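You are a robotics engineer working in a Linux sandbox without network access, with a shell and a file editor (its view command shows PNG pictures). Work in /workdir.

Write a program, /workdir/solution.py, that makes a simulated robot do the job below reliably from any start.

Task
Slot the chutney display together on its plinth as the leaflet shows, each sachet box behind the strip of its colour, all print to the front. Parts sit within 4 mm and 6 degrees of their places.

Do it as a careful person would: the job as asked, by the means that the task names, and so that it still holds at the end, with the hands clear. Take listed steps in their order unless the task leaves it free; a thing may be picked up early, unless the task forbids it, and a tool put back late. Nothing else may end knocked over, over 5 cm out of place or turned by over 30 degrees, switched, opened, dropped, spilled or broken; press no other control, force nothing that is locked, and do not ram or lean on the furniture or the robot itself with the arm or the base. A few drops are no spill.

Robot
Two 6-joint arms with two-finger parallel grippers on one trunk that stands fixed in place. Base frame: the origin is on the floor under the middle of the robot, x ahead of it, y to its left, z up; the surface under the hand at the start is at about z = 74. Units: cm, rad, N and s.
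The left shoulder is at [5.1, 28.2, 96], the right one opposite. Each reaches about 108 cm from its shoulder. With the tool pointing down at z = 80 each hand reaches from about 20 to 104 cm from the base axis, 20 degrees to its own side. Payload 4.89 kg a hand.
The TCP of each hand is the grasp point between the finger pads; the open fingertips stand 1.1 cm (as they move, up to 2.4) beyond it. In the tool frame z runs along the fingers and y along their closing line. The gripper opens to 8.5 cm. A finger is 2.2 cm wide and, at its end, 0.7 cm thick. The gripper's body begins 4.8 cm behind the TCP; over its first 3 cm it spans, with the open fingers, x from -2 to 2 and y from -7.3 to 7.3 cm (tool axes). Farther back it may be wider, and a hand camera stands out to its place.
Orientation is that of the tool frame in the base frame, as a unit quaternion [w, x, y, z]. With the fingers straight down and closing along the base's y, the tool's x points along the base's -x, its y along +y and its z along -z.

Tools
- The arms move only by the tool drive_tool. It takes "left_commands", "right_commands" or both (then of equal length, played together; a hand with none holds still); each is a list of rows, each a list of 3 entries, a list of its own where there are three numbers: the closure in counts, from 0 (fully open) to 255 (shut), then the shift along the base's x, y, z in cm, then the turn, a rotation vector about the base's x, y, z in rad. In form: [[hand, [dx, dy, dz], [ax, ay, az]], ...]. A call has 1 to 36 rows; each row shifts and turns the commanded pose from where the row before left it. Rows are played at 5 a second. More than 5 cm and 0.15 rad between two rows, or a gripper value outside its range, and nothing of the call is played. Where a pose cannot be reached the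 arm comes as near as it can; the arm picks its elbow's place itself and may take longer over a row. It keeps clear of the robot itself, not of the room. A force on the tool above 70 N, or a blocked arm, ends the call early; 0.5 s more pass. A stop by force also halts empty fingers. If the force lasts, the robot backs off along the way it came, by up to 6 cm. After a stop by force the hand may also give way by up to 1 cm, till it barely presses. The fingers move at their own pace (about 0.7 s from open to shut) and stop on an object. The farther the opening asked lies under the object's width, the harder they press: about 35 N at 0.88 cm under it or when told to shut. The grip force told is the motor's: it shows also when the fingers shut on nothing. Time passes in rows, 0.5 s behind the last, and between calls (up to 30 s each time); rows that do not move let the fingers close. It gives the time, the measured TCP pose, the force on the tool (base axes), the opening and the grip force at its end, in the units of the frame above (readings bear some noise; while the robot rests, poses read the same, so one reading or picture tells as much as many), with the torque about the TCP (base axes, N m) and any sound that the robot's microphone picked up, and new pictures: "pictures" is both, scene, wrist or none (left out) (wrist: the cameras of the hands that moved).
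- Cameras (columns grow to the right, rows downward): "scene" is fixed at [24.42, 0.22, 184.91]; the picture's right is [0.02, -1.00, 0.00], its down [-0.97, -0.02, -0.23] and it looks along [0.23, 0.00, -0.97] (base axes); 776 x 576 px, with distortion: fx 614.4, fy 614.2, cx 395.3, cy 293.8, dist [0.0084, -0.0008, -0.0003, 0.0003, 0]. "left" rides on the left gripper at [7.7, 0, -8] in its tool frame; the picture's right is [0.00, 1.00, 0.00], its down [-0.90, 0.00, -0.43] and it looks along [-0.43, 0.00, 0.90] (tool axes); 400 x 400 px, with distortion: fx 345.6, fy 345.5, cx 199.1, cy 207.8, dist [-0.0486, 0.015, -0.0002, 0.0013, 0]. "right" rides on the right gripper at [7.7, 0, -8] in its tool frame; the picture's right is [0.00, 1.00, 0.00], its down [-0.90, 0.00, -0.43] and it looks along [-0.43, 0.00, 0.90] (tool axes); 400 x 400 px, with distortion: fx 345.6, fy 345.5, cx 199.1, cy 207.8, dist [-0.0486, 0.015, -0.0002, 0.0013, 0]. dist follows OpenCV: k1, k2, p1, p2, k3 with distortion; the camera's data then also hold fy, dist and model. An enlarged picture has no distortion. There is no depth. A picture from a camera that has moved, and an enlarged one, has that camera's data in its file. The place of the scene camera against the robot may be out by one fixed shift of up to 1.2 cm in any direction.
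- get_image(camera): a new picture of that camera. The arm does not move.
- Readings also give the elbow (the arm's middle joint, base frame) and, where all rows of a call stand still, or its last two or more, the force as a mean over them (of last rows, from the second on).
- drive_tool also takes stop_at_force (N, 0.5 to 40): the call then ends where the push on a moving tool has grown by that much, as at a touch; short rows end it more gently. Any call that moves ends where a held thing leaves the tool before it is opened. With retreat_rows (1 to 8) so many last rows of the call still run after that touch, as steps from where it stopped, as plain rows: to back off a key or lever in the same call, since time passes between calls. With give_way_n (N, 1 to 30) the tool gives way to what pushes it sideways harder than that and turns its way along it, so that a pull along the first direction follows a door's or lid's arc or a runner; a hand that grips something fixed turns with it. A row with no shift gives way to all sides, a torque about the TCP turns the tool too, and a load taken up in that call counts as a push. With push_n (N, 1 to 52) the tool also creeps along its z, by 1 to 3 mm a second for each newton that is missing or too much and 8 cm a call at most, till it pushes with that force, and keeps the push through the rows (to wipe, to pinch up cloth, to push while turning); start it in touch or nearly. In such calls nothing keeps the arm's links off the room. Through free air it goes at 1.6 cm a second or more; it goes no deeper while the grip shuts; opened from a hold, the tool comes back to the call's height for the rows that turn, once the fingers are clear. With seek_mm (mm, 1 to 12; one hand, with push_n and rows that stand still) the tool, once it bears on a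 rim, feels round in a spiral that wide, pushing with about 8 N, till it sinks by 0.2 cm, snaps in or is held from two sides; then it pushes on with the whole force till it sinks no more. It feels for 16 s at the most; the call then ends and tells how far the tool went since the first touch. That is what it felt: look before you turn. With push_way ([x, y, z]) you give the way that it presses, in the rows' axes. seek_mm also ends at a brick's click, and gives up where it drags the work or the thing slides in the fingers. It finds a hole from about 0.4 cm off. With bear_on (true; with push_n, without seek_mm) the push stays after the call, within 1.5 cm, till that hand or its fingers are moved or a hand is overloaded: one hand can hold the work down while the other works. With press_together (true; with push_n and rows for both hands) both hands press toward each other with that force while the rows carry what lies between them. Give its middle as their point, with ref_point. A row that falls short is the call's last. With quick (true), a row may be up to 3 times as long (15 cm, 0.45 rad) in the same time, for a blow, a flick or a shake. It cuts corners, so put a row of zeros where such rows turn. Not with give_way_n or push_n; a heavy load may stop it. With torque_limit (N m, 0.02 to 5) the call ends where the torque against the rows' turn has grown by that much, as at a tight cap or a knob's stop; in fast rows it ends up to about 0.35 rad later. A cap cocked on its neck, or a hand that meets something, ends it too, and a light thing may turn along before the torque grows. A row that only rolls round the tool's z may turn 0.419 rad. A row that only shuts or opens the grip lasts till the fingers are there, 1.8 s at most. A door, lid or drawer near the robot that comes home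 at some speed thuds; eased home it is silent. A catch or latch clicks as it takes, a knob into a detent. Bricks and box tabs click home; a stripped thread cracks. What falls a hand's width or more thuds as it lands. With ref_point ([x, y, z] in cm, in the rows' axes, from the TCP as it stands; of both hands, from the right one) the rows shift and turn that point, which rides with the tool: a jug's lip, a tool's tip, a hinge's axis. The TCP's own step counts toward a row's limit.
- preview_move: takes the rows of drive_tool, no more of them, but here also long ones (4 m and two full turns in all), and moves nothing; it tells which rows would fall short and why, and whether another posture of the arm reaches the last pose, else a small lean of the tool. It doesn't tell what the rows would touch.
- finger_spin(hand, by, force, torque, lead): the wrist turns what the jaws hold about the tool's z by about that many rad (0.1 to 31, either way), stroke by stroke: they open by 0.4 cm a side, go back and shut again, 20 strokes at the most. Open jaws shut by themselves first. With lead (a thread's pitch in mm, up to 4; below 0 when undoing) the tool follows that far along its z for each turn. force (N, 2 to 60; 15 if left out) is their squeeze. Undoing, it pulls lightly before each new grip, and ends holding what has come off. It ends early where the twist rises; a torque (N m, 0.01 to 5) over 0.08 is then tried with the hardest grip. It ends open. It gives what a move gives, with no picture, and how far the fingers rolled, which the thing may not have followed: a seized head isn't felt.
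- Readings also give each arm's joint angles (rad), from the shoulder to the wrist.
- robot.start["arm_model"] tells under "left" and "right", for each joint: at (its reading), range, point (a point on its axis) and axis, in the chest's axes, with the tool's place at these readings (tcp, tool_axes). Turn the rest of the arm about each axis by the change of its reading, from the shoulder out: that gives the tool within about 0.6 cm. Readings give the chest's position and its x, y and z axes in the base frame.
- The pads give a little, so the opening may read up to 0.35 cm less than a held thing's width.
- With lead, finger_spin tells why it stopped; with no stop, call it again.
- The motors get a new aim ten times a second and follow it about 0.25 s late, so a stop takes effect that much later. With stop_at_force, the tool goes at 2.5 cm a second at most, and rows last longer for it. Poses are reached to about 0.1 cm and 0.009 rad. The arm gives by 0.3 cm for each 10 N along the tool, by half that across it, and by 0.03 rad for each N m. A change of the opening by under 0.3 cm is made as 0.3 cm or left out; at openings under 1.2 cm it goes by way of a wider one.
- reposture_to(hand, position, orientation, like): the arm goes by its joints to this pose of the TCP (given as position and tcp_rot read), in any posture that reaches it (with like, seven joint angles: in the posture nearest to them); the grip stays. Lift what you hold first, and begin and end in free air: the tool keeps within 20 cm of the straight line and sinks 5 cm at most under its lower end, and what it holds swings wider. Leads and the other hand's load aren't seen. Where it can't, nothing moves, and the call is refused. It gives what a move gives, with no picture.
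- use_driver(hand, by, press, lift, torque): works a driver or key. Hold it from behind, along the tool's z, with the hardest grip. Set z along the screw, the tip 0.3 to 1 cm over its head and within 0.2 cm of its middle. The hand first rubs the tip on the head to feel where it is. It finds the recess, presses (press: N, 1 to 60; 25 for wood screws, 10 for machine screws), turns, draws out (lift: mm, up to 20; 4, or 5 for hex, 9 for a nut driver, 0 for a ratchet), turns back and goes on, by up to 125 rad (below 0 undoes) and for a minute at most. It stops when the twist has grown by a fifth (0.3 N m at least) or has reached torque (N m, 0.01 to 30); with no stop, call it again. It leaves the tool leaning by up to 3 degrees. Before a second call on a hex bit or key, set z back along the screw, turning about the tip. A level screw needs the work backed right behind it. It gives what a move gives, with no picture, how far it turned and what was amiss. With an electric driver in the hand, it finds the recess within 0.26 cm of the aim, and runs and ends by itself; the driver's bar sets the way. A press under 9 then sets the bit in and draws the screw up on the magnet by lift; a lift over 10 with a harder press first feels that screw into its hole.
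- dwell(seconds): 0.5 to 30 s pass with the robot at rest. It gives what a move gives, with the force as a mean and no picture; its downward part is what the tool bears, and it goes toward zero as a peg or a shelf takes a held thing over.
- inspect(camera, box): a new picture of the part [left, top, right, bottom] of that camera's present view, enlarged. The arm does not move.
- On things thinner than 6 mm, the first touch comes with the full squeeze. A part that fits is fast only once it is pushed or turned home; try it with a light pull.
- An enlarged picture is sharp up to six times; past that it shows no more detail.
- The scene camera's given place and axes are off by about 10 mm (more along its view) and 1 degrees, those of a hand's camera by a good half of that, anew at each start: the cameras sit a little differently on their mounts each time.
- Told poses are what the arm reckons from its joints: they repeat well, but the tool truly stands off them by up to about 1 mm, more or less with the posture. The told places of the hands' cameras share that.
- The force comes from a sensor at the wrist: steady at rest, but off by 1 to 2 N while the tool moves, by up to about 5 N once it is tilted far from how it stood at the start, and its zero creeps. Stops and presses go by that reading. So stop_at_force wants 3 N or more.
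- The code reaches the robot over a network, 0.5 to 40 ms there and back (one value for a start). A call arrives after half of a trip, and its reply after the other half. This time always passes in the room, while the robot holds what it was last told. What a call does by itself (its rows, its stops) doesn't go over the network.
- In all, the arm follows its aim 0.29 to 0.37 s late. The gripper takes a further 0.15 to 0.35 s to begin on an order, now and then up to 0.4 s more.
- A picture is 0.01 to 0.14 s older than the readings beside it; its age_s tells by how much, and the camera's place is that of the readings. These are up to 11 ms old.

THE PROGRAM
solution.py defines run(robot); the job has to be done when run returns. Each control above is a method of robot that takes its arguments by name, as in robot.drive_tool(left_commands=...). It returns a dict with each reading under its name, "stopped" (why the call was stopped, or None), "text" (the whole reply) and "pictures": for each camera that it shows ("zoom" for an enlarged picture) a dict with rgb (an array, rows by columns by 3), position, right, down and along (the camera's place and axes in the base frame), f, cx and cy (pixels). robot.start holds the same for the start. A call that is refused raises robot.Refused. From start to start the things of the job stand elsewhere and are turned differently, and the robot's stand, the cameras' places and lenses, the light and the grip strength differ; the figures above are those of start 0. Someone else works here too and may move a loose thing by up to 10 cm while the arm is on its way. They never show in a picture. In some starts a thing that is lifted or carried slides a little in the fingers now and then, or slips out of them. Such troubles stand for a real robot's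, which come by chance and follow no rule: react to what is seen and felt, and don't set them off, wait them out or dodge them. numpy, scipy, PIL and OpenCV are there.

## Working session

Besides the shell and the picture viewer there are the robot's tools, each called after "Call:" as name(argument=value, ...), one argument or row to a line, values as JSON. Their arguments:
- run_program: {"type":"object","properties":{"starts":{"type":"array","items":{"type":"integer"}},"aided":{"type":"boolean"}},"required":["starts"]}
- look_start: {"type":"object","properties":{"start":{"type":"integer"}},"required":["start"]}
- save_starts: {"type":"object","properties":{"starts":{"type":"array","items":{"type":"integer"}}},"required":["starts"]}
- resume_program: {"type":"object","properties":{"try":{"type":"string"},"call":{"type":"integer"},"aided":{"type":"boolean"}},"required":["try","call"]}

Start 0 reads:
time: 0.0
left_position: [49.7, 25.82, 108.58]
left_tcp_rot: [0.0, -0.001, 1.0, -0.001]
left_contact_force: [0.0, 0.0, 0.0]
left_wrist_torque: [0.0, 0.0, 0.0]
left_width: 8.53
left_grip_force: 0.1
left_joint angles: [0.061, -0.099, 0.0, 1.812, 1.712, 1.569, 0.063]
left_elbow: [1.79, 41.59, 138.3]
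right_position: [64.56, -21.07, 100.38]
right_tcp_rot: [0.0, 0.0, 1.0, 0.0]
right_contact_force: [0.0, 0.0, 0.0]
right_wrist_torque: [0.0, 0.0, 0.0]
right_width: 8.53
right_grip_force: 0.0
right_joint angles: [0.126, 0.319, 0.0, 1.557, 1.876, 1.571, 0.126]
right_elbow: [19.09, -39.59, 136.39]
chest position: [-0.01, 0.01, 96.01]
chest axes: [[1.0, 0.0, 0.0], [0.0, 1.0, 0.0], [0.0, 0.0, 1.0]]
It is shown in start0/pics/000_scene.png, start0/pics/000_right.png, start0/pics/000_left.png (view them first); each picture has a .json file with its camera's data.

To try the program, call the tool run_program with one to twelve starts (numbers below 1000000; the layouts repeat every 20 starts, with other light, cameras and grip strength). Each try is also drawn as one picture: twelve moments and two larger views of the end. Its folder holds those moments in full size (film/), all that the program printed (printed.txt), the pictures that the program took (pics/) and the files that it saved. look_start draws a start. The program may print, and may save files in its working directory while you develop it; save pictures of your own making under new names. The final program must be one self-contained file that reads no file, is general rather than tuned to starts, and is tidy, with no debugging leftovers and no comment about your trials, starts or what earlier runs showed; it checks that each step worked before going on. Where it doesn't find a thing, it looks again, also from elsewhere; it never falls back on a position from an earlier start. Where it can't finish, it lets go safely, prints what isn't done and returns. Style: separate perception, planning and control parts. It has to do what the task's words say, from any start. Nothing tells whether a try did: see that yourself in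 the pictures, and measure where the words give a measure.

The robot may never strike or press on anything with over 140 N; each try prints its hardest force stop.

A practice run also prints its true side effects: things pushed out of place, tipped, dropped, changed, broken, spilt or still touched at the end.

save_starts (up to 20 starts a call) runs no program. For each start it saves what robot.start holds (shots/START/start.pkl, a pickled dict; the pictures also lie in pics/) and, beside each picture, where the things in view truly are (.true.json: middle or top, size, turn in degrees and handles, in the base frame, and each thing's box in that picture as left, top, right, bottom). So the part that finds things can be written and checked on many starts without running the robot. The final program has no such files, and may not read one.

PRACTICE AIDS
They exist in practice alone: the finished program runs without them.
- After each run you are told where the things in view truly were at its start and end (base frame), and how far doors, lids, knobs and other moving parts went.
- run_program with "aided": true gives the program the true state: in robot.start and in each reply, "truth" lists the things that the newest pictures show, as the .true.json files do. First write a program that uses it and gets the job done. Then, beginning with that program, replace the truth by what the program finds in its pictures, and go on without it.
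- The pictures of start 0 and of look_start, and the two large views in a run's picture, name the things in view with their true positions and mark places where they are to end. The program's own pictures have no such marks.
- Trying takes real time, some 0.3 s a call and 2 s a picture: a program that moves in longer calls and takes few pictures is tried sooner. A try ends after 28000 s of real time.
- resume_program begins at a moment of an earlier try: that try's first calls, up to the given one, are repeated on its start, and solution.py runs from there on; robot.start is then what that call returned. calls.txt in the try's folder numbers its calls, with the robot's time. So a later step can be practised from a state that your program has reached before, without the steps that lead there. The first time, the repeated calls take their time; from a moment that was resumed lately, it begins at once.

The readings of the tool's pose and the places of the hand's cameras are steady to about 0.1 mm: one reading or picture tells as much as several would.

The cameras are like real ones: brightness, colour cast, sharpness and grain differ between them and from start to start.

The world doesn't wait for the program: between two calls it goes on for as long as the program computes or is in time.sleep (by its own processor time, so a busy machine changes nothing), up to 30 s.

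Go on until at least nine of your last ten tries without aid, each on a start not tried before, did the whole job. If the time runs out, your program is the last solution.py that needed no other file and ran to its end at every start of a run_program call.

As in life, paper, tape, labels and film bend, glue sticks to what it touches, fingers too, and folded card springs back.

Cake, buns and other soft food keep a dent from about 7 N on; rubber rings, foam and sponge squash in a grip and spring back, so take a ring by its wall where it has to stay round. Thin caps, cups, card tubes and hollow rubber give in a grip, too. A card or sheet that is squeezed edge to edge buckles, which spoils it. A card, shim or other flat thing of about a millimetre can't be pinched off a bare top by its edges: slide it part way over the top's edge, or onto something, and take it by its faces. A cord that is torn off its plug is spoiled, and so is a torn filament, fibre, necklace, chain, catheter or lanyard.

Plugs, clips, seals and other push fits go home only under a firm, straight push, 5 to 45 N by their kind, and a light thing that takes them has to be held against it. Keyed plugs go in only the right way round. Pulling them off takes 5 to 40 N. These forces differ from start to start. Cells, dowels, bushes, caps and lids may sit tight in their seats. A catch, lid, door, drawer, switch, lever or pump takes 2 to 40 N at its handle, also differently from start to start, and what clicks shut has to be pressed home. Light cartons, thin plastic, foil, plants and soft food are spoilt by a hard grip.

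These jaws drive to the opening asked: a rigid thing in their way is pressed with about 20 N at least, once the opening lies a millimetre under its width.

```bash
cd /workdir; ls -laR . | head -50; cat start0/pics/*.json; nproc; free -g
```

```text
.:
total 16
drwxr-xr-x  4 agent agent 4096 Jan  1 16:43 .
drwxr-xr-x 22 root  root  4096 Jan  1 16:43 ..
drwxr-xr-x  2 agent agent 4096 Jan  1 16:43 pics
drwxr-xr-x  3 agent agent 4096 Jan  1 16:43 start0

./pics:
total 8
drwxr-xr-x 2 agent agent 4096 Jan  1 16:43 .
drwxr-xr-x 4 agent agent 4096 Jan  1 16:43 ..

./start0:
total 12
drwxr-xr-x 3 agent agent 4096 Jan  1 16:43 .
drwxr-xr-x 4 agent agent 4096 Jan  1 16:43 ..
drwxr-xr-x 2 agent agent 4096 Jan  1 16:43 pics

./start0/pics:
total 1072
drwxr-xr-x 2 agent agent   4096 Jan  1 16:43 .
drwxr-xr-x 3 agent agent   4096 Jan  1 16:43 ..
-rw-r--r-- 1 agent agent    272 Jan  1  1970 000_left.json
-rw-r--r-- 1 agent agent 247128 Jan  1  1970 000_left.png
-rw-r--r-- 1 agent agent    268 Jan  1  1970 000_right.json
-rw-r--r-- 1 agent agent 252464 Jan  1  1970 000_right.png
-rw-r--r-- 1 agent agent    273 Jan  1  1970 000_scene.json
-rw-r--r-- 1 agent agent 570178 Jan  1  1970 000_scene.png
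{"position": [41.95, 25.87, 116.54], "right": [-0.0004, 1.0, -0.0024], "down": [0.9023, 0.0014, 0.4312], "along": [0.4312, -0.002, -0.9023], "f": 345.6, "cx": 199.1, "cy": 207.8, "fy": 345.5, "dist": [-0.0486, 0.015, -0.0002, 0.0013, 0], "model": "radial", "age_s": 0.046}{"position": [56.88, -21.06, 108.4], "right": [0.0004, 1.0, -0.0009], "down": [0.9025, 0.0, 0.4308], "along": [0.4308, -0.001, -0.9025], "f": 345.6, "cx": 199.1, "cy": 207.8, "fy": 345.5, "dist": [-0.0486, 0.015, -0.0002, 0.0013, 0], "model": "radial", "age_s": 0.017}{"position": [24.42, 0.22, 184.91], "right": [0.0189, -0.9998, 0.0], "down": [-0.9719, -0.0183, -0.2348], "along": [0.2348, 0.0044, -0.972], "f": 614.4, "cx": 395.3, "cy": 293.8, "fy": 614.2, "dist": [0.0084, -0.0008, -0.0003, 0.0003, 0], "model": "radial", "age_s": 0.016}2
               total        used        free      shared  buff/cache   available
Mem:               3           0           3           0           0           3
Swap:              0           0           0
```

View /workdir/start0/pics/000_scene.png

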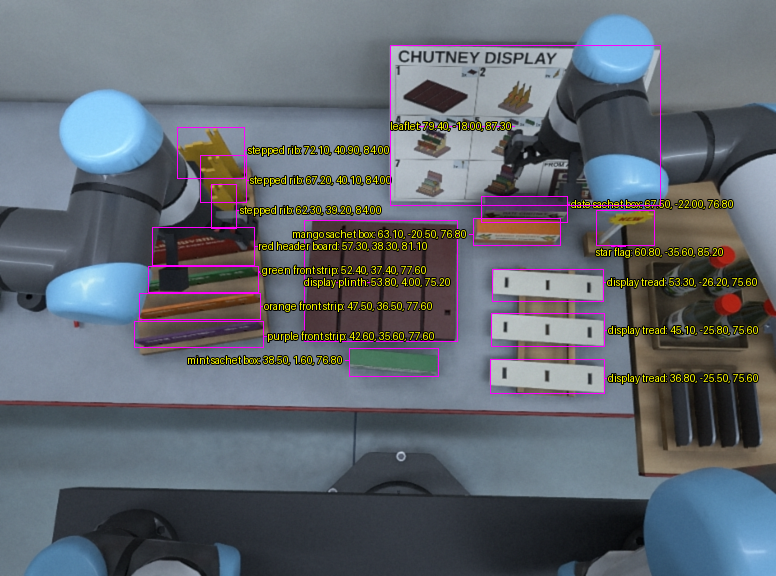

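View /workdir/start0/pics/000_right.png

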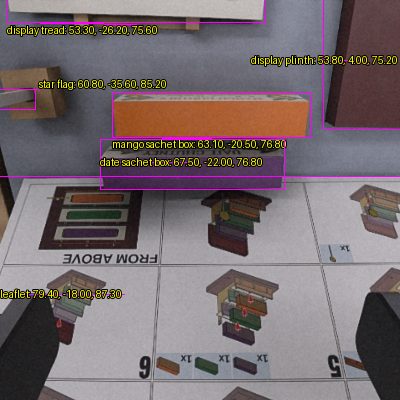

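View /workdir/start0/pics/000_left.png

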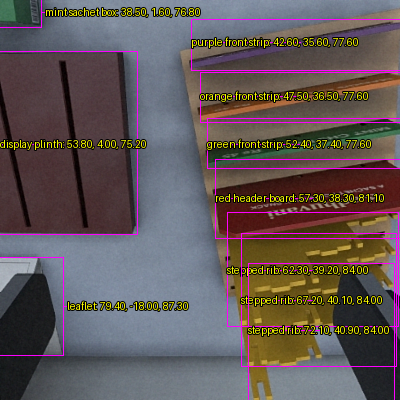

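Call:
save_starts(
  starts=[0,1,2,3,4,5,6,7,8,9,10,11,12,13,14,15,16,17,18,19],
)

```text
shots/0: start.pkl, pics/000_scene.true.json, pics/000_right.true.json, pics/000_left.true.json
shots/1: start.pkl, pics/000_scene.true.json, pics/000_right.true.json, pics/000_left.true.json
shots/2: start.pkl, pics/000_scene.true.json, pics/000_right.true.json, pics/000_left.true.json
shots/3: start.pkl, pics/000_scene.true.json, pics/000_right.true.json, pics/000_left.true.json
shots/4: start.pkl, pics/000_scene.true.json, pics/000_right.true.json, pics/000_left.true.json
shots/5: start.pkl, pics/000_scene.true.json, pics/000_right.true.json, pics/000_left.true.json
shots/6: start.pkl, pics/000_scene.true.json, pics/000_right.true.json, pics/000_left.true.json
shots/7: start.pkl, pics/000_scene.true.json, pics/000_right.true.json, pics/000_left.true.json
shots/8: start.pkl, pics/000_scene.true.json, pics/000_right.true.json, pics/000_left.true.json
shots/9: start.pkl, pics/000_scene.true.json, pics/000_right.true.json, pics/000_left.true.json
shots/10: start.pkl, pics/000_scene.true.json, pics/000_right.true.json, pics/000_left.true.json
shots/11: start.pkl, pics/000_scene.true.json, pics/000_right.true.json, pics/000_left.true.json
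shots/12: start.pkl, pics/000_scene.true.json, pics/000_right.true.json, pics/000_left.true.json
shots/13: start.pkl, pics/000_scene.true.json, pics/000_right.true.json, pics/000_left.true.json
shots/14: start.pkl, pics/000_scene.true.json, pics/000_right.true.json, pics/000_left.true.json
shots/15: start.pkl, pics/000_scene.true.json, pics/000_right.true.json, pics/000_left.true.json
shots/16: start.pkl, pics/000_scene.true.json, pics/000_right.true.json, pics/000_left.true.json
shots/17: start.pkl, pics/000_scene.true.json, pics/000_right.true.json, pics/000_left.true.json
shots/18: start.pkl, pics/000_scene.true.json, pics/000_right.true.json, pics/000_left.true.json
shots/19: start.pkl, pics/000_scene.true.json, pics/000_right.true.json, pics/000_left.true.json
```

```bash
cd /workdir; ls shots/0 shots/0/pics; cat shots/0/pics/000_scene.true.json; python3 -c "
import pickle
d=pickle.load(open('shots/0/start.pkl','rb'))
for k,v in d.items():
    if k=='pictures':
        for c,p in v.items(): print(c,{a:(b if a!='rgb' else b.shape) for a,b in p.items()})
    else: print(k,repr(v))
"; python3 -c "import cv2,scipy,numpy;print(cv2.__version__,scipy.__version__,numpy.__version__)"; pip list 2>/dev/null
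```

```text
shots/0:
pics
start.pkl

shots/0/pics:
000_left.json
000_left.png
000_left.true.json
000_right.json
000_right.png
000_right.true.json
000_scene.json
000_scene.png
000_scene.true.json
{"time_s": 0.0, "things": [{"name": "display plinth", "centre": [53.8, 4.0, 75.2], "size": [27.0, 21.6, 2.5], "yaw": -91.0, "tilt": 0, "foot_top_z": [74.0, 76.5], "box": [304, 220, 457, 341]}, {"name": "stepped rib", "centre": [62.3, 39.2, 84.0], "size": [19.8, 0.5, 18.9], "yaw": -80.0, "tilt": 0, "foot_top_z": [74.6, 93.5], "box": [211, 184, 236, 228]}, {"name": "stepped rib", "centre": [67.2, 40.1, 84.0], "size": [19.8, 0.5, 18.9], "yaw": -80.0, "tilt": 0, "foot_top_z": [74.6, 93.5], "box": [200, 155, 246, 202]}, {"name": "stepped rib", "centre": [72.1, 40.9, 84.0], "size": [19.8, 0.5, 18.9], "yaw": -80.0, "tilt": 0, "foot_top_z": [74.6, 93.5], "box": [177, 127, 244, 178]}, {"name": "display tread", "centre": [36.8, -25.5, 75.6], "size": [20.0, 4.6, 0.5], "yaw": -93.0, "tilt": 0, "foot_top_z": [75.4, 75.9], "box": [490, 359, 604, 393]}, {"name": "orange front strip", "centre": [47.5, 36.5, 77.6], "size": [21.0, 0.5, 6.0], "yaw": -80.0, "tilt": 0, "foot_top_z": [74.6, 80.6], "box": [139, 293, 260, 319]}, {"name": "mango sachet box", "centre": [63.1, -20.5, 76.8], "size": [15.0, 2.8, 5.6], "yaw": -91.0, "tilt": 0, "foot_top_z": [74.0, 79.6], "box": [473, 218, 560, 245]}, {"name": "display tread", "centre": [45.1, -25.8, 75.6], "size": [20.0, 4.6, 0.5], "yaw": -93.0, "tilt": 0, "foot_top_z": [75.4, 75.9], "box": [491, 313, 604, 346]}, {"name": "green front strip", "centre": [52.4, 37.4, 77.6], "size": [21.0, 0.5, 6.0], "yaw": -80.0, "tilt": 0, "foot_top_z": [74.6, 80.6], "box": [148, 266, 258, 292]}, {"name": "mint sachet box", "centre": [38.5, 1.6, 76.8], "size": [15.0, 2.8, 5.6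], "yaw": -94.0, "tilt": 0, "foot_top_z": [74.0, 79.6], "box": [349, 348, 438, 376]}, {"name": "display tread", "centre": [53.3, -26.2, 75.6], "size": [20.0, 4.6, 0.5], "yaw": -93.0, "tilt": 0, "foot_top_z": [75.4, 75.9], "box": [492, 269, 603, 301]}, {"name": "purple front strip", "centre": [42.6, 35.6, 77.6], "size": [21.0, 0.5, 6.0], "yaw": -80.0, "tilt": 0, "foot_top_z": [74.6, 80.6], "box": [134, 321, 263, 347]}, {"name": "date sachet box", "centre": [67.5, -22.0, 76.8], "size": [15.0, 2.8, 5.6], "yaw": -90.0, "tilt": 0, "foot_top_z": [74.0, 79.6], "box": [481, 196, 567, 222]}, {"name": "red header board", "centre": [57.3, 38.3, 81.1], "size": [21.0, 0.5, 13.0], "yaw": -80.0, "tilt": 0, "foot_top_z": [74.6, 87.6], "box": [152, 227, 254, 265]}, {"name": "star flag", "centre": [60.8, -35.6, 85.2], "size": [6.8, 1.1, 21.4], "yaw": -88.0, "tilt": 3, "foot_top_z": [74.5, 95.9], "box": [596, 210, 654, 245]}, {"name": "leaflet", "centre": [79.4, -18.0, 87.3], "size": [42.0, 19.3, 26.5], "yaw": -90.0, "tilt": 0, "foot_top_z": [74.0, 100.5], "box": [390, 45, 660, 205]}]}stopped None
text 'time: 0.0\nleft_position: [49.7, 25.82, 108.58]\nleft_tcp_rot: [0.0, -0.001, 1.0, -0.001]\nleft_contact_force: [0.0, 0.0, 0.0]\nleft_wrist_torque: [0.0, 0.0, 0.0]\nleft_width: 8.53\nleft_grip_force: 0.1\nleft_joint angles: [0.061, -0.099, 0.0, 1.812, 1.712, 1.569, 0.063]\nleft_elbow: [1.79, 41.59, 138.3]\nright_position: [64.56, -21.07, 100.38]\nright_tcp_rot: [0.0, 0.0, 1.0, 0.0]\nright_contact_force: [0.0, 0.0, 0.0]\nright_wrist_torque: [0.0, 0.0, 0.0]\nright_width: 8.53\nright_grip_force: 0.0\nright_joint angles: [0.126, 0.319, 0.0, 1.557, 1.876, 1.571, 0.126]\nright_elbow: [19.09, -39.59, 136.39]\nchest position: [-0.01, 0.01, 96.01]\nchest axes: [[1.0, 0.0, 0.0], [0.0, 1.0, 0.0], [0.0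, 0.0, 1.0]]'
time 0.0
left_position [49.7, 25.82, 108.58]
left_tcp_rot [0.0, -0.001, 1.0, -0.001]
left_contact_force [0.0, 0.0, 0.0]
left_wrist_torque [0.0, 0.0, 0.0]
left_width 8.53
left_grip_force 0.1
left_joint angles [0.061, -0.099, 0.0, 1.812, 1.712, 1.569, 0.063]
left_elbow [1.79, 41.59, 138.3]
right_position [64.56, -21.07, 100.38]
right_tcp_rot [0.0, 0.0, 1.0, 0.0]
right_contact_force [0.0, 0.0, 0.0]
right_wrist_torque [0.0, 0.0, 0.0]
right_width 8.53
right_grip_force 0.0
right_joint angles [0.126, 0.319, 0.0, 1.557, 1.876, 1.571, 0.126]
right_elbow [19.09, -39.59, 136.39]
chest position [-0.01, 0.01, 96.01]
chest axes [[1.0, 0.0, 0.0], [0.0, 1.0, 0.0], [0.0, 0.0, 1.0]]
scene {'position': array([ 24.42,   0.22, 184.91]), 'right': array([ 0.0189, -0.9998,  0.    ]), 'down': array([-0.9719, -0.0183, -0.2348]), 'along': array([ 0.2348,  0.0044, -0.972 ]), 'f': 614.4, 'cx': 395.3, 'cy': 293.8, 'fy': 614.2, 'dist': array([ 0.0084, -0.0008, -0.0003,  0.0003,  0.    ]), 'model': 'radial', 'age_s': 0.016, 'rgb': (576, 776, 3)}
right {'position': array([ 56.88, -21.06, 108.4 ]), 'right': array([ 4.e-04,  1.e+00, -9.e-04]), 'down': array([0.9025, 0.    , 0.4308]), 'along': array([ 0.4308, -0.001 , -0.9025]), 'f': 345.6, 'cx': 199.1, 'cy': 207.8, 'fy': 345.5, 'dist': array([-0.0486,  0.015 , -0.0002,  0.0013,  0.    ]), 'model': 'radial', 'age_s': 0.017, 'rgb': (400, 400, 3)}
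left {'position': array([ 41.95,  25.87, 116.54]), 'right': array([-4.0e-04,  1.0e+00, -2.4e-03]), 'down': array([0.9023, 0.0014, 0.4312]), 'along': array([ 0.4312, -0.002 , -0.9023]), 'f': 345.6, 'cx': 199.1, 'cy': 207.8, 'fy': 345.5, 'dist': array([-0.0486,  0.015 , -0.0002,  0.0013,  0.    ]), 'model': 'radial', 'age_s': 0.046, 'rgb': (400, 400, 3)}
arm_model {'left': {'at': [0.06196, -0.09913, 0.0, 1.81113, 1.71269, 1.56923, 0.06301], 'range': [[-2.96706, 2.96706], [-1.65806, 1.95477], [0.0, 0.0], [0.03491, 2.86234], [-1.15192, 4.76475], [-2.96706, 2.96706], [-3.05433, 3.05433]], 'point': [[6.0, 42.0, 0.0], [5.15, 28.23, 0.0], [5.15, 28.23, 0.0], [1.76, 41.56, 42.29], [40.49, 39.16, 36.78], [39.71, 26.48, 36.78], [49.69, 25.85, 26.79]], 'axis': [[0.0, 0.0, -1.0], [0.0619, 0.9981, 0.0], [0.0, 0.0, 0.0], [0.0619, 0.9981, 0.0], [-0.0619, -0.9981, 0.0], [0.9981, -0.0619, 0.0008], [-0.0007, 0.0016, 1.0]], 'slides': [False, False, False, False, False, False, False], 'tcp': [49.7, 25.83, 12.58], 'tool_axes': [[-1.0, -0.001, -0.0007], [-0.001, 1.0, -0.0016], [0.0007, -0.0016, -1.0]]}, 'right': {'at': [0.12601, 0.31922, 0.0, 1.55631, 1.87588, 1.5708, 0.12601], 'range': [[-2.96706, 2.96706], [-1.65806, 1.95477], [0.0, 0.0], [0.03491, 2.86234], [-1.15192, 4.76475], [-2.96706, 2.96706], [-3.05433, 3.05433]], 'point': [[6.0, -42.0, 0.0], [4.27, -28.31, 0.0], [4.27, -28.31, 0.0], [19.14, -39.63, 40.35], [56.24, -34.93, 28.59], [54.64, -22.33, 28.59], [64.57, -21.07, 18.59]], 'axis': [[0.0, 0.0, 1.0], [-0.1257, 0.9921, 0.0], [0.0, 0.0, 0.0], [-0.1257, 0.9921, 0.0], [0.1257, -0.9921, 0.0], [-0.9921, -0.1257, -0.0003], [0.0003, 0.0001, -1.0]], 'slides': [False, False, False, False, False, False, False], 'tcp': [64.57, -21.07, 4.39], 'tool_axes': [[-1.0, 0.0001, -0.0003], [0.0001, 1.0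, 0.0001], [0.0003, 0.0001, -1.0]]}}
4.12.0 1.16.1 2.3.5
```

```bash
cd /workdir; python3 -c "
import json,pickle
for s in range(20):
    d=json.load(open(f'shots/{s}/pics/000_scene.true.json'))
    st=pickle.load(open(f'shots/{s}/start.pkl','rb'))
    print('---',s,st['left_position'],st['right_position'],st['chest position'], st['pictures']['scene']['position'],st['pictures']['scene']['f'])
    for t in sorted(d['things'],key=lambda t:t['name']):
        print('  ',t['name'],t['centre'],t['size'],t['yaw'],t['tilt'],t['foot_top_z'],[k for k in t if k not in ('name','centre','size','yaw','tilt','foot_top_z','box')])
" > /tmp/all.txt; head -120 /tmp/all.txt
python3 -c "
import cv2,numpy as np
for k in range(0,20,4):
    ims=[cv2.imread(f'/workdir/shots/{s}/pics/000_scene.png') for s in range(k,k+4)]
    cv2.imwrite(f'/tmp/m{k}.png',np.vstack([np.hstack(ims[:2]),np.hstack(ims[2:])]))
"
```

```text
--- 0 [49.7, 25.82, 108.58] [64.56, -21.07, 100.38] [-0.01, 0.01, 96.01] [ 24.42   0.22 184.91] 614.4
   date sachet box [67.5, -22.0, 76.8] [15.0, 2.8, 5.6] -90.0 0 [74.0, 79.6] []
   display plinth [53.8, 4.0, 75.2] [27.0, 21.6, 2.5] -91.0 0 [74.0, 76.5] []
   display tread [36.8, -25.5, 75.6] [20.0, 4.6, 0.5] -93.0 0 [75.4, 75.9] []
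   display tread [45.1, -25.8, 75.6] [20.0, 4.6, 0.5] -93.0 0 [75.4, 75.9] []
   display tread [53.3, -26.2, 75.6] [20.0, 4.6, 0.5] -93.0 0 [75.4, 75.9] []
   green front strip [52.4, 37.4, 77.6] [21.0, 0.5, 6.0] -80.0 0 [74.6, 80.6] []
   leaflet [79.4, -18.0, 87.3] [42.0, 19.3, 26.5] -90.0 0 [74.0, 100.5] []
   mango sachet box [63.1, -20.5, 76.8] [15.0, 2.8, 5.6] -91.0 0 [74.0, 79.6] []
   mint sachet box [38.5, 1.6, 76.8] [15.0, 2.8, 5.6] -94.0 0 [74.0, 79.6] []
   orange front strip [47.5, 36.5, 77.6] [21.0, 0.5, 6.0] -80.0 0 [74.6, 80.6] []
   purple front strip [42.6, 35.6, 77.6] [21.0, 0.5, 6.0] -80.0 0 [74.6, 80.6] []
   red header board [57.3, 38.3, 81.1] [21.0, 0.5, 13.0] -80.0 0 [74.6, 87.6] []
   star flag [60.8, -35.6, 85.2] [6.8, 1.1, 21.4] -88.0 3 [74.5, 95.9] []
   stepped rib [62.3, 39.2, 84.0] [19.8, 0.5, 18.9] -80.0 0 [74.6, 93.5] []
   stepped rib [67.2, 40.1, 84.0] [19.8, 0.5, 18.9] -80.0 0 [74.6, 93.5] []
   stepped rib [72.1, 40.9, 84.0] [19.8, 0.5, 18.9] -80.0 0 [74.6, 93.5] []
--- 1 [63.23, 19.31, 100.47] [56.49, -25.75, 108.05] [-0.03, -0.0, 95.99] [ 24.49 -76.17 148.33] 672.3
   board stand [56.7, 29.1, 75.0] [23.0, 33.0, 2.0] -85.0 0 [74.0, 76.0] []
   date sachet box [72.5, -32.0, 76.8] [15.0, 2.8, 5.6] -90.0 0 [74.0, 79.6] []
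   display plinth [58.7, -7.1, 75.2] [27.0, 21.6, 2.5] -89.0 0 [74.0, 76.5] []
   display tread [42.5, -34.8, 75.6] [20.0, 4.6, 0.5] -86.0 0 [75.4, 75.9] []
   display tread [50.7, -34.3, 75.6] [20.0, 4.6, 0.5] -86.0 0 [75.4, 75.9] []
   display tread [59.0, -33.8, 75.6] [20.0, 4.6, 0.5] -86.0 0 [75.4, 75.9] []
   green front strip [51.7, 28.7, 77.6] [21.0, 0.5, 6.0] -85.0 0 [74.6, 80.6] []
   mango sachet box [66.6, -31.6, 76.8] [15.0, 2.8, 5.6] -97.0 0 [74.0, 79.6] []
   mint sachet box [40.8, 6.9, 76.8] [15.0, 2.8, 5.6] -85.0 0 [74.0, 79.6] []
   orange front strip [46.7, 28.2, 77.6] [21.0, 0.5, 6.0] -85.0 0 [74.6, 80.6] []
   purple front strip [41.7, 27.8, 77.6] [21.0, 0.5, 6.0] -85.0 0 [74.6, 80.6] []
   red header board [56.7, 29.1, 81.1] [21.0, 0.5, 13.0] -85.0 0 [74.6, 87.6] []
   star flag [69.6, -44.6, 85.2] [6.8, 1.1, 21.4] -88.0 3 [74.5, 95.9] []
   stepped rib [61.6, 29.5, 84.0] [19.8, 0.5, 18.9] -85.0 0 [74.6, 93.5] []
   stepped rib [66.6, 30.0, 84.0] [19.8, 0.5, 18.9] -85.0 0 [74.6, 93.5] []
   stepped rib [71.6, 30.4, 84.0] [19.8, 0.5, 18.9] -85.0 0 [74.6, 93.5] []
--- 2 [53.85, 15.68, 103.53] [51.14, -30.3, 99.35] [-0.01, -0.0, 96.01] [ -37.69 -116.04  185.68] 778.9
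   date sachet box [72.5, -32.0, 76.8] [15.0, 2.8, 5.6] -90.0 0 [74.0, 79.6] []
   display plinth [60.4, -5.7, 75.2] [27.0, 21.6, 2.5] -96.0 0 [74.0, 76.5] []
   display tread [41.3, -34.5, 75.6] [20.0, 4.6, 0.5] -94.0 0 [75.4, 75.9] []
   display tread [49.6, -35.1, 75.6] [20.0, 4.6, 0.5] -94.0 0 [75.4, 75.9] []
   display tread [57.9, -35.7, 75.6] [20.0, 4.6, 0.5] -94.0 0 [75.4, 75.9] []
   green front strip [59.8, 28.0, 77.6] [21.0, 0.5, 6.0] -85.0 0 [74.6, 80.6] []
   mango sachet box [66.1, -29.8, 76.8] [15.0, 2.8, 5.6] -85.0 0 [74.0, 79.6] []
   mint sachet box [41.2, -10.4, 76.8] [15.0, 2.8, 5.6] 79.0 0 [74.0, 79.6] []
   orange front strip [54.8, 27.5, 77.6] [21.0, 0.5, 6.0] -85.0 0 [74.6, 80.6] []
   purple front strip [49.8, 27.1, 77.6] [21.0, 0.5, 6.0] -85.0 0 [74.6, 80.6] []
   red header board [64.8, 28.5, 81.1] [21.0, 0.5, 13.0] -85.0 0 [74.6, 87.6] []
   star flag [65.6, -42.7, 85.2] [6.8, 1.1, 21.4] -115.0 3 [74.5, 95.9] []
   stepped rib [69.8, 29.0, 84.0] [19.8, 0.5, 18.9] -85.0 0 [74.6, 93.5] []
   stepped rib [74.7, 29.5, 84.0] [19.8, 0.5, 18.9] -85.0 0 [74.6, 93.5] []
   stepped rib [79.7, 29.9, 84.0] [19.8, 0.5, 18.9] -85.0 0 [74.6, 93.5] []
   tread rest [49.6, -35.1, 74.7] [10.2, 23.0, 1.4] -94.0 0 [74.0, 75.4] []
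--- 3 [58.03, 17.16, 108.01] [70.06, -27.88, 99.66] [0.01, 0.0, 95.99] [  9.57  -3.35 182.71] 681.8
   date sachet box [66.7, -24.5, 76.8] [15.0, 2.8, 5.6] -88.0 0 [74.0, 79.6] []
   display plinth [54.2, 2.4, 75.2] [27.0, 21.6, 2.5] -82.0 0 [74.0, 76.5] []
   display tread [35.5, -29.0, 75.6] [20.0, 4.6, 0.5] -92.0 0 [75.4, 75.9] []
   display tread [43.8, -29.3, 75.6] [20.0, 4.6, 0.5] -92.0 0 [75.4, 75.9] []
   display tread [52.1, -29.5, 75.6] [20.0, 4.6, 0.5] -92.0 0 [75.4, 75.9] []
   green front strip [48.6, 32.7, 77.6] [21.0, 0.5, 6.0] -89.0 0 [74.6, 80.6] []
   leaflet [79.7, -22.9, 87.3] [42.0, 19.3, 26.5] -90.0 0 [74.0, 100.5] []
   mango sachet box [61.1, -25.5, 76.8] [15.0, 2.8, 5.6] -83.0 0 [74.0, 79.6] []
   mint sachet box [33.3, 7.1, 76.8] [15.0, 2.8, 5.6] -87.0 0 [74.0, 79.6] []
   orange front strip [43.6, 32.6, 77.6] [21.0, 0.5, 6.0] -89.0 0 [74.6, 80.6] []
   purple front strip [38.6, 32.6, 77.6] [21.0, 0.5, 6.0] -89.0 0 [74.6, 80.6] []
   red header board [53.6, 32.8, 81.1] [21.0, 0.5, 13.0] -89.0 0 [74.6, 87.6] []
   star flag [62.2, -41.4, 85.2] [6.8, 1.1, 21.4] -77.0 3 [74.5, 95.9] []
   stepped rib [58.6, 32.8, 84.0] [19.8, 0.5, 18.9] -89.0 0 [74.6, 93.5] []
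   stepped rib [63.6, 32.9, 84.0] [19.8, 0.5, 18.9] -89.0 0 [74.6, 93.5] []
   stepped rib [68.6, 32.9, 84.0] [19.8, 0.5, 18.9] -89.0 0 [74.6, 93.5] []
--- 4 [56.78, 20.46, 98.38] [56.08, -23.3, 100.1] [-0.02, 0.01, 96.0] [-10.32  63.03 140.82] 778.9
   date sachet box [71.8, -20.1, 76.8] [15.0, 2.8, 5.6] -89.0 0 [74.0, 79.6] []
   display plinth [57.8, 3.4, 75.2] [27.0, 21.6, 2.5] -95.0 0 [74.0, 76.5] []
   display tread [42.3, -24.7, 75.6] [20.0, 4.6, 0.5] -99.0 0 [75.4, 75.9] []
   display tread [50.5, -26.0, 75.6] [20.0, 4.6, 0.5] -99.0 0 [75.4, 75.9] []
   display tread [58.7, -27.4, 75.6] [20.0, 4.6, 0.5] -99.0 0 [75.4, 75.9] []
   green front strip [56.5, 35.6, 77.6] [21.0, 0.5, 6.0] -74.0 0 [74.6, 80.6] []
   mango sachet box [66.0, -21.9, 76.8] [15.0, 2.8, 5.6] -89.0 0 [74.0, 79.6] []
   mint sachet box [40.1, 2.7, 76.8] [15.0, 2.8, 5.6] -99.0 0 [74.0, 79.6] []
   orange front strip [51.7, 34.2, 77.6] [21.0, 0.5, 6.0] -74.0 0 [74.6, 80.6] []
   purple front strip [46.9, 32.9, 77.6] [21.0, 0.5, 6.0] -74.0 0 [74.6, 80.6] []
   red header board [61.3, 37.0, 81.1] [21.0, 0.5, 13.0] -74.0 0 [74.6, 87.6] []
   star flag [66.6, -35.4, 85.2] [6.8, 1.1, 21.4] -100.0 3 [74.5, 95.9] []
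   stepped rib [66.1, 38.3, 84.0] [19.8, 0.5, 18.9] -74.0 0 [74.6, 93.5] []
   stepped rib [70.9, 39.7, 84.0] [19.8, 0.5, 18.9] -74.0 0 [74.6, 93.5] []
   stepped rib [75.7, 41.0, 84.0] [19.8, 0.5, 18.9] -74.0 0 [74.6, 93.5] []
   tread rest [50.5, -26.0, 74.7] [10.2, 23.0, 1.4] -99.0 0 [74.0, 75.4] []
--- 5 [54.95, 11.14, 102.89] [51.85, -34.95, 108.06] [-0.0, 0.0, 96.01] [-15.19  67.93 228.51] 778.9
   board stand [57.4, 24.3, 75.0] [23.0, 33.0, 2.0] -88.0 0 [74.0, 76.0] []
   date sachet box [72.0, -31.3, 76.8] [15.0, 2.8, 5.6] -89.0 0 [74.0, 79.6] []
   display plinth [61.8, -6.2, 75.2] [27.0, 21.6, 2.5] -88.0 0 [74.0, 76.5] []
   display tread [43.3, -33.1, 75.6] [20.0, 4.6, 0.5] -92.0 0 [75.4, 75.9] []
   display tread [51.6, -33.5, 75.6] [20.0, 4.6, 0.5] -92.0 0 [75.4, 75.9] []
   display tread [59.9, -33.8, 75.6] [20.0, 4.6, 0.5] -92.0 0 [75.4, 75.9] []
   green front strip [52.4, 24.1, 77.6] [21.0, 0.5, 6.0] -88.0 0 [74.6, 80.6] []
   mango sachet box [67.0, -31.2, 76.8] [15.0, 2.8, 5.6] -93.0 0 [74.0, 79.6] []
   mint sachet box [42.1, -1.2, 76.8] [15.0, 2.8, 5.6] 118.0 0 [74.0, 79.6] []
   orange front strip [47.4, 23.9, 77.6] [21.0, 0.5, 6.0] -88.0 0 [74.6, 80.6] []
   purple front strip [42.4, 23.7, 77.6] [21.0, 0.5, 6.0] -88.0 0 [74.6, 80.6] []
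   red header board [57.4, 24.3, 81.1] [21.0, 0.5, 13.0] -88.0 0 [74.6, 87.6] []
   star flag [67.2, -45.7, 85.2] [6.8, 1.1, 21.4] -75.0 3 [74.5, 95.9] []
   stepped rib [62.4, 24.5, 84.0] [19.8, 0.5, 18.9] -88.0 0 [74.6, 93.5] []
   stepped rib [67.4, 24.7, 84.0] [19.8, 0.5, 18.9] -88.0 0 [74.6, 93.5] []
   stepped rib [72.4, 24.9, 84.0] [19.8, 0.5, 18.9] -88.0 0 [74.6, 93.5] []
--- 6 [55.74, 5.88, 102.47] [46.31, -42.65, 101.28] [0.01, -0.02, 96.0] [ 18.29 -90.38 135.65] 750.5
   date sachet box [57.5, -37.0, 76.8] [15.0, 2.8, 5.6] -90.0 0 [74.0, 79.6] []
   display plinth [41.6, -11.3, 75.2] [27.0, 21.6, 2.5] -91.0 0 [74.0, 76.5] []
   display tread [27.9, -41.4, 75.6] [20.0, 4.6, 0.5] -84.0 0 [75.4, 75.9] []
   display tread [36.2, -40.5, 75.6] [20.0, 4.6, 0.5] -84.0 0 [75.4, 75.9] []
   display tread [44.4, -39.6, 75.6] [20.0, 4.6, 0.5] -84.0 0 [75.4, 75.9] []
   flag foot [51.6, -51.4, 75.5] [4.0, 4.0, 3.0] -88.0 0 [74.0, 77.0] []
   green front strip [40.1, 21.4, 77.6] [21.0, 0.5, 6.0] -102.0 0 [74.6, 80.6] []
   mango sachet box [52.7, -35.1, 76.8] [15.0, 2.8, 5.6] -89.0 0 [74.0, 79.6] []
   mint sachet box [25.0, -7.2, 76.8] [15.0, 2.8, 5.6] -94.0 0 [74.0, 79.6] []
   orange front strip [35.2, 22.4, 77.6] [21.0, 0.5, 6.0] -102.0 0 [74.6, 80.6] []
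   purple front strip [30.3, 23.5, 77.6] [21.0, 0.5, 6.0] -102.0 0 [74.6, 80.6] []
   red header board [45.0, 20.3, 81.1] [21.0, 0.5, 13.0] -102.0 0 [74.6, 87.6] []
   star flag [51.0, -51.4, 85.2] [6.8, 1.1, 21.4] -88.0 3 [74.5, 95.9] []
   stepped rib [49.9, 19.2, 84.0] [19.8, 0.5, 18.9] -102.0 0 [74.6, 93.5] []
   stepped rib [54.7, 18.2, 84.0] [19.8, 0.5, 18.9] -102.0 0 [74.6, 93.5] []
   stepped rib [59.6, 17.1, 84.0] [19.8, 0.5, 18.9] -102.0 0 [74.6, 93.5] []
--- 7 [58.36, 32.49, 100.49] [64.29, -23.0, 100.21] [-0.03, 0.01, 96.02] [ 24.37  -4.82 183.44] 773.4
```

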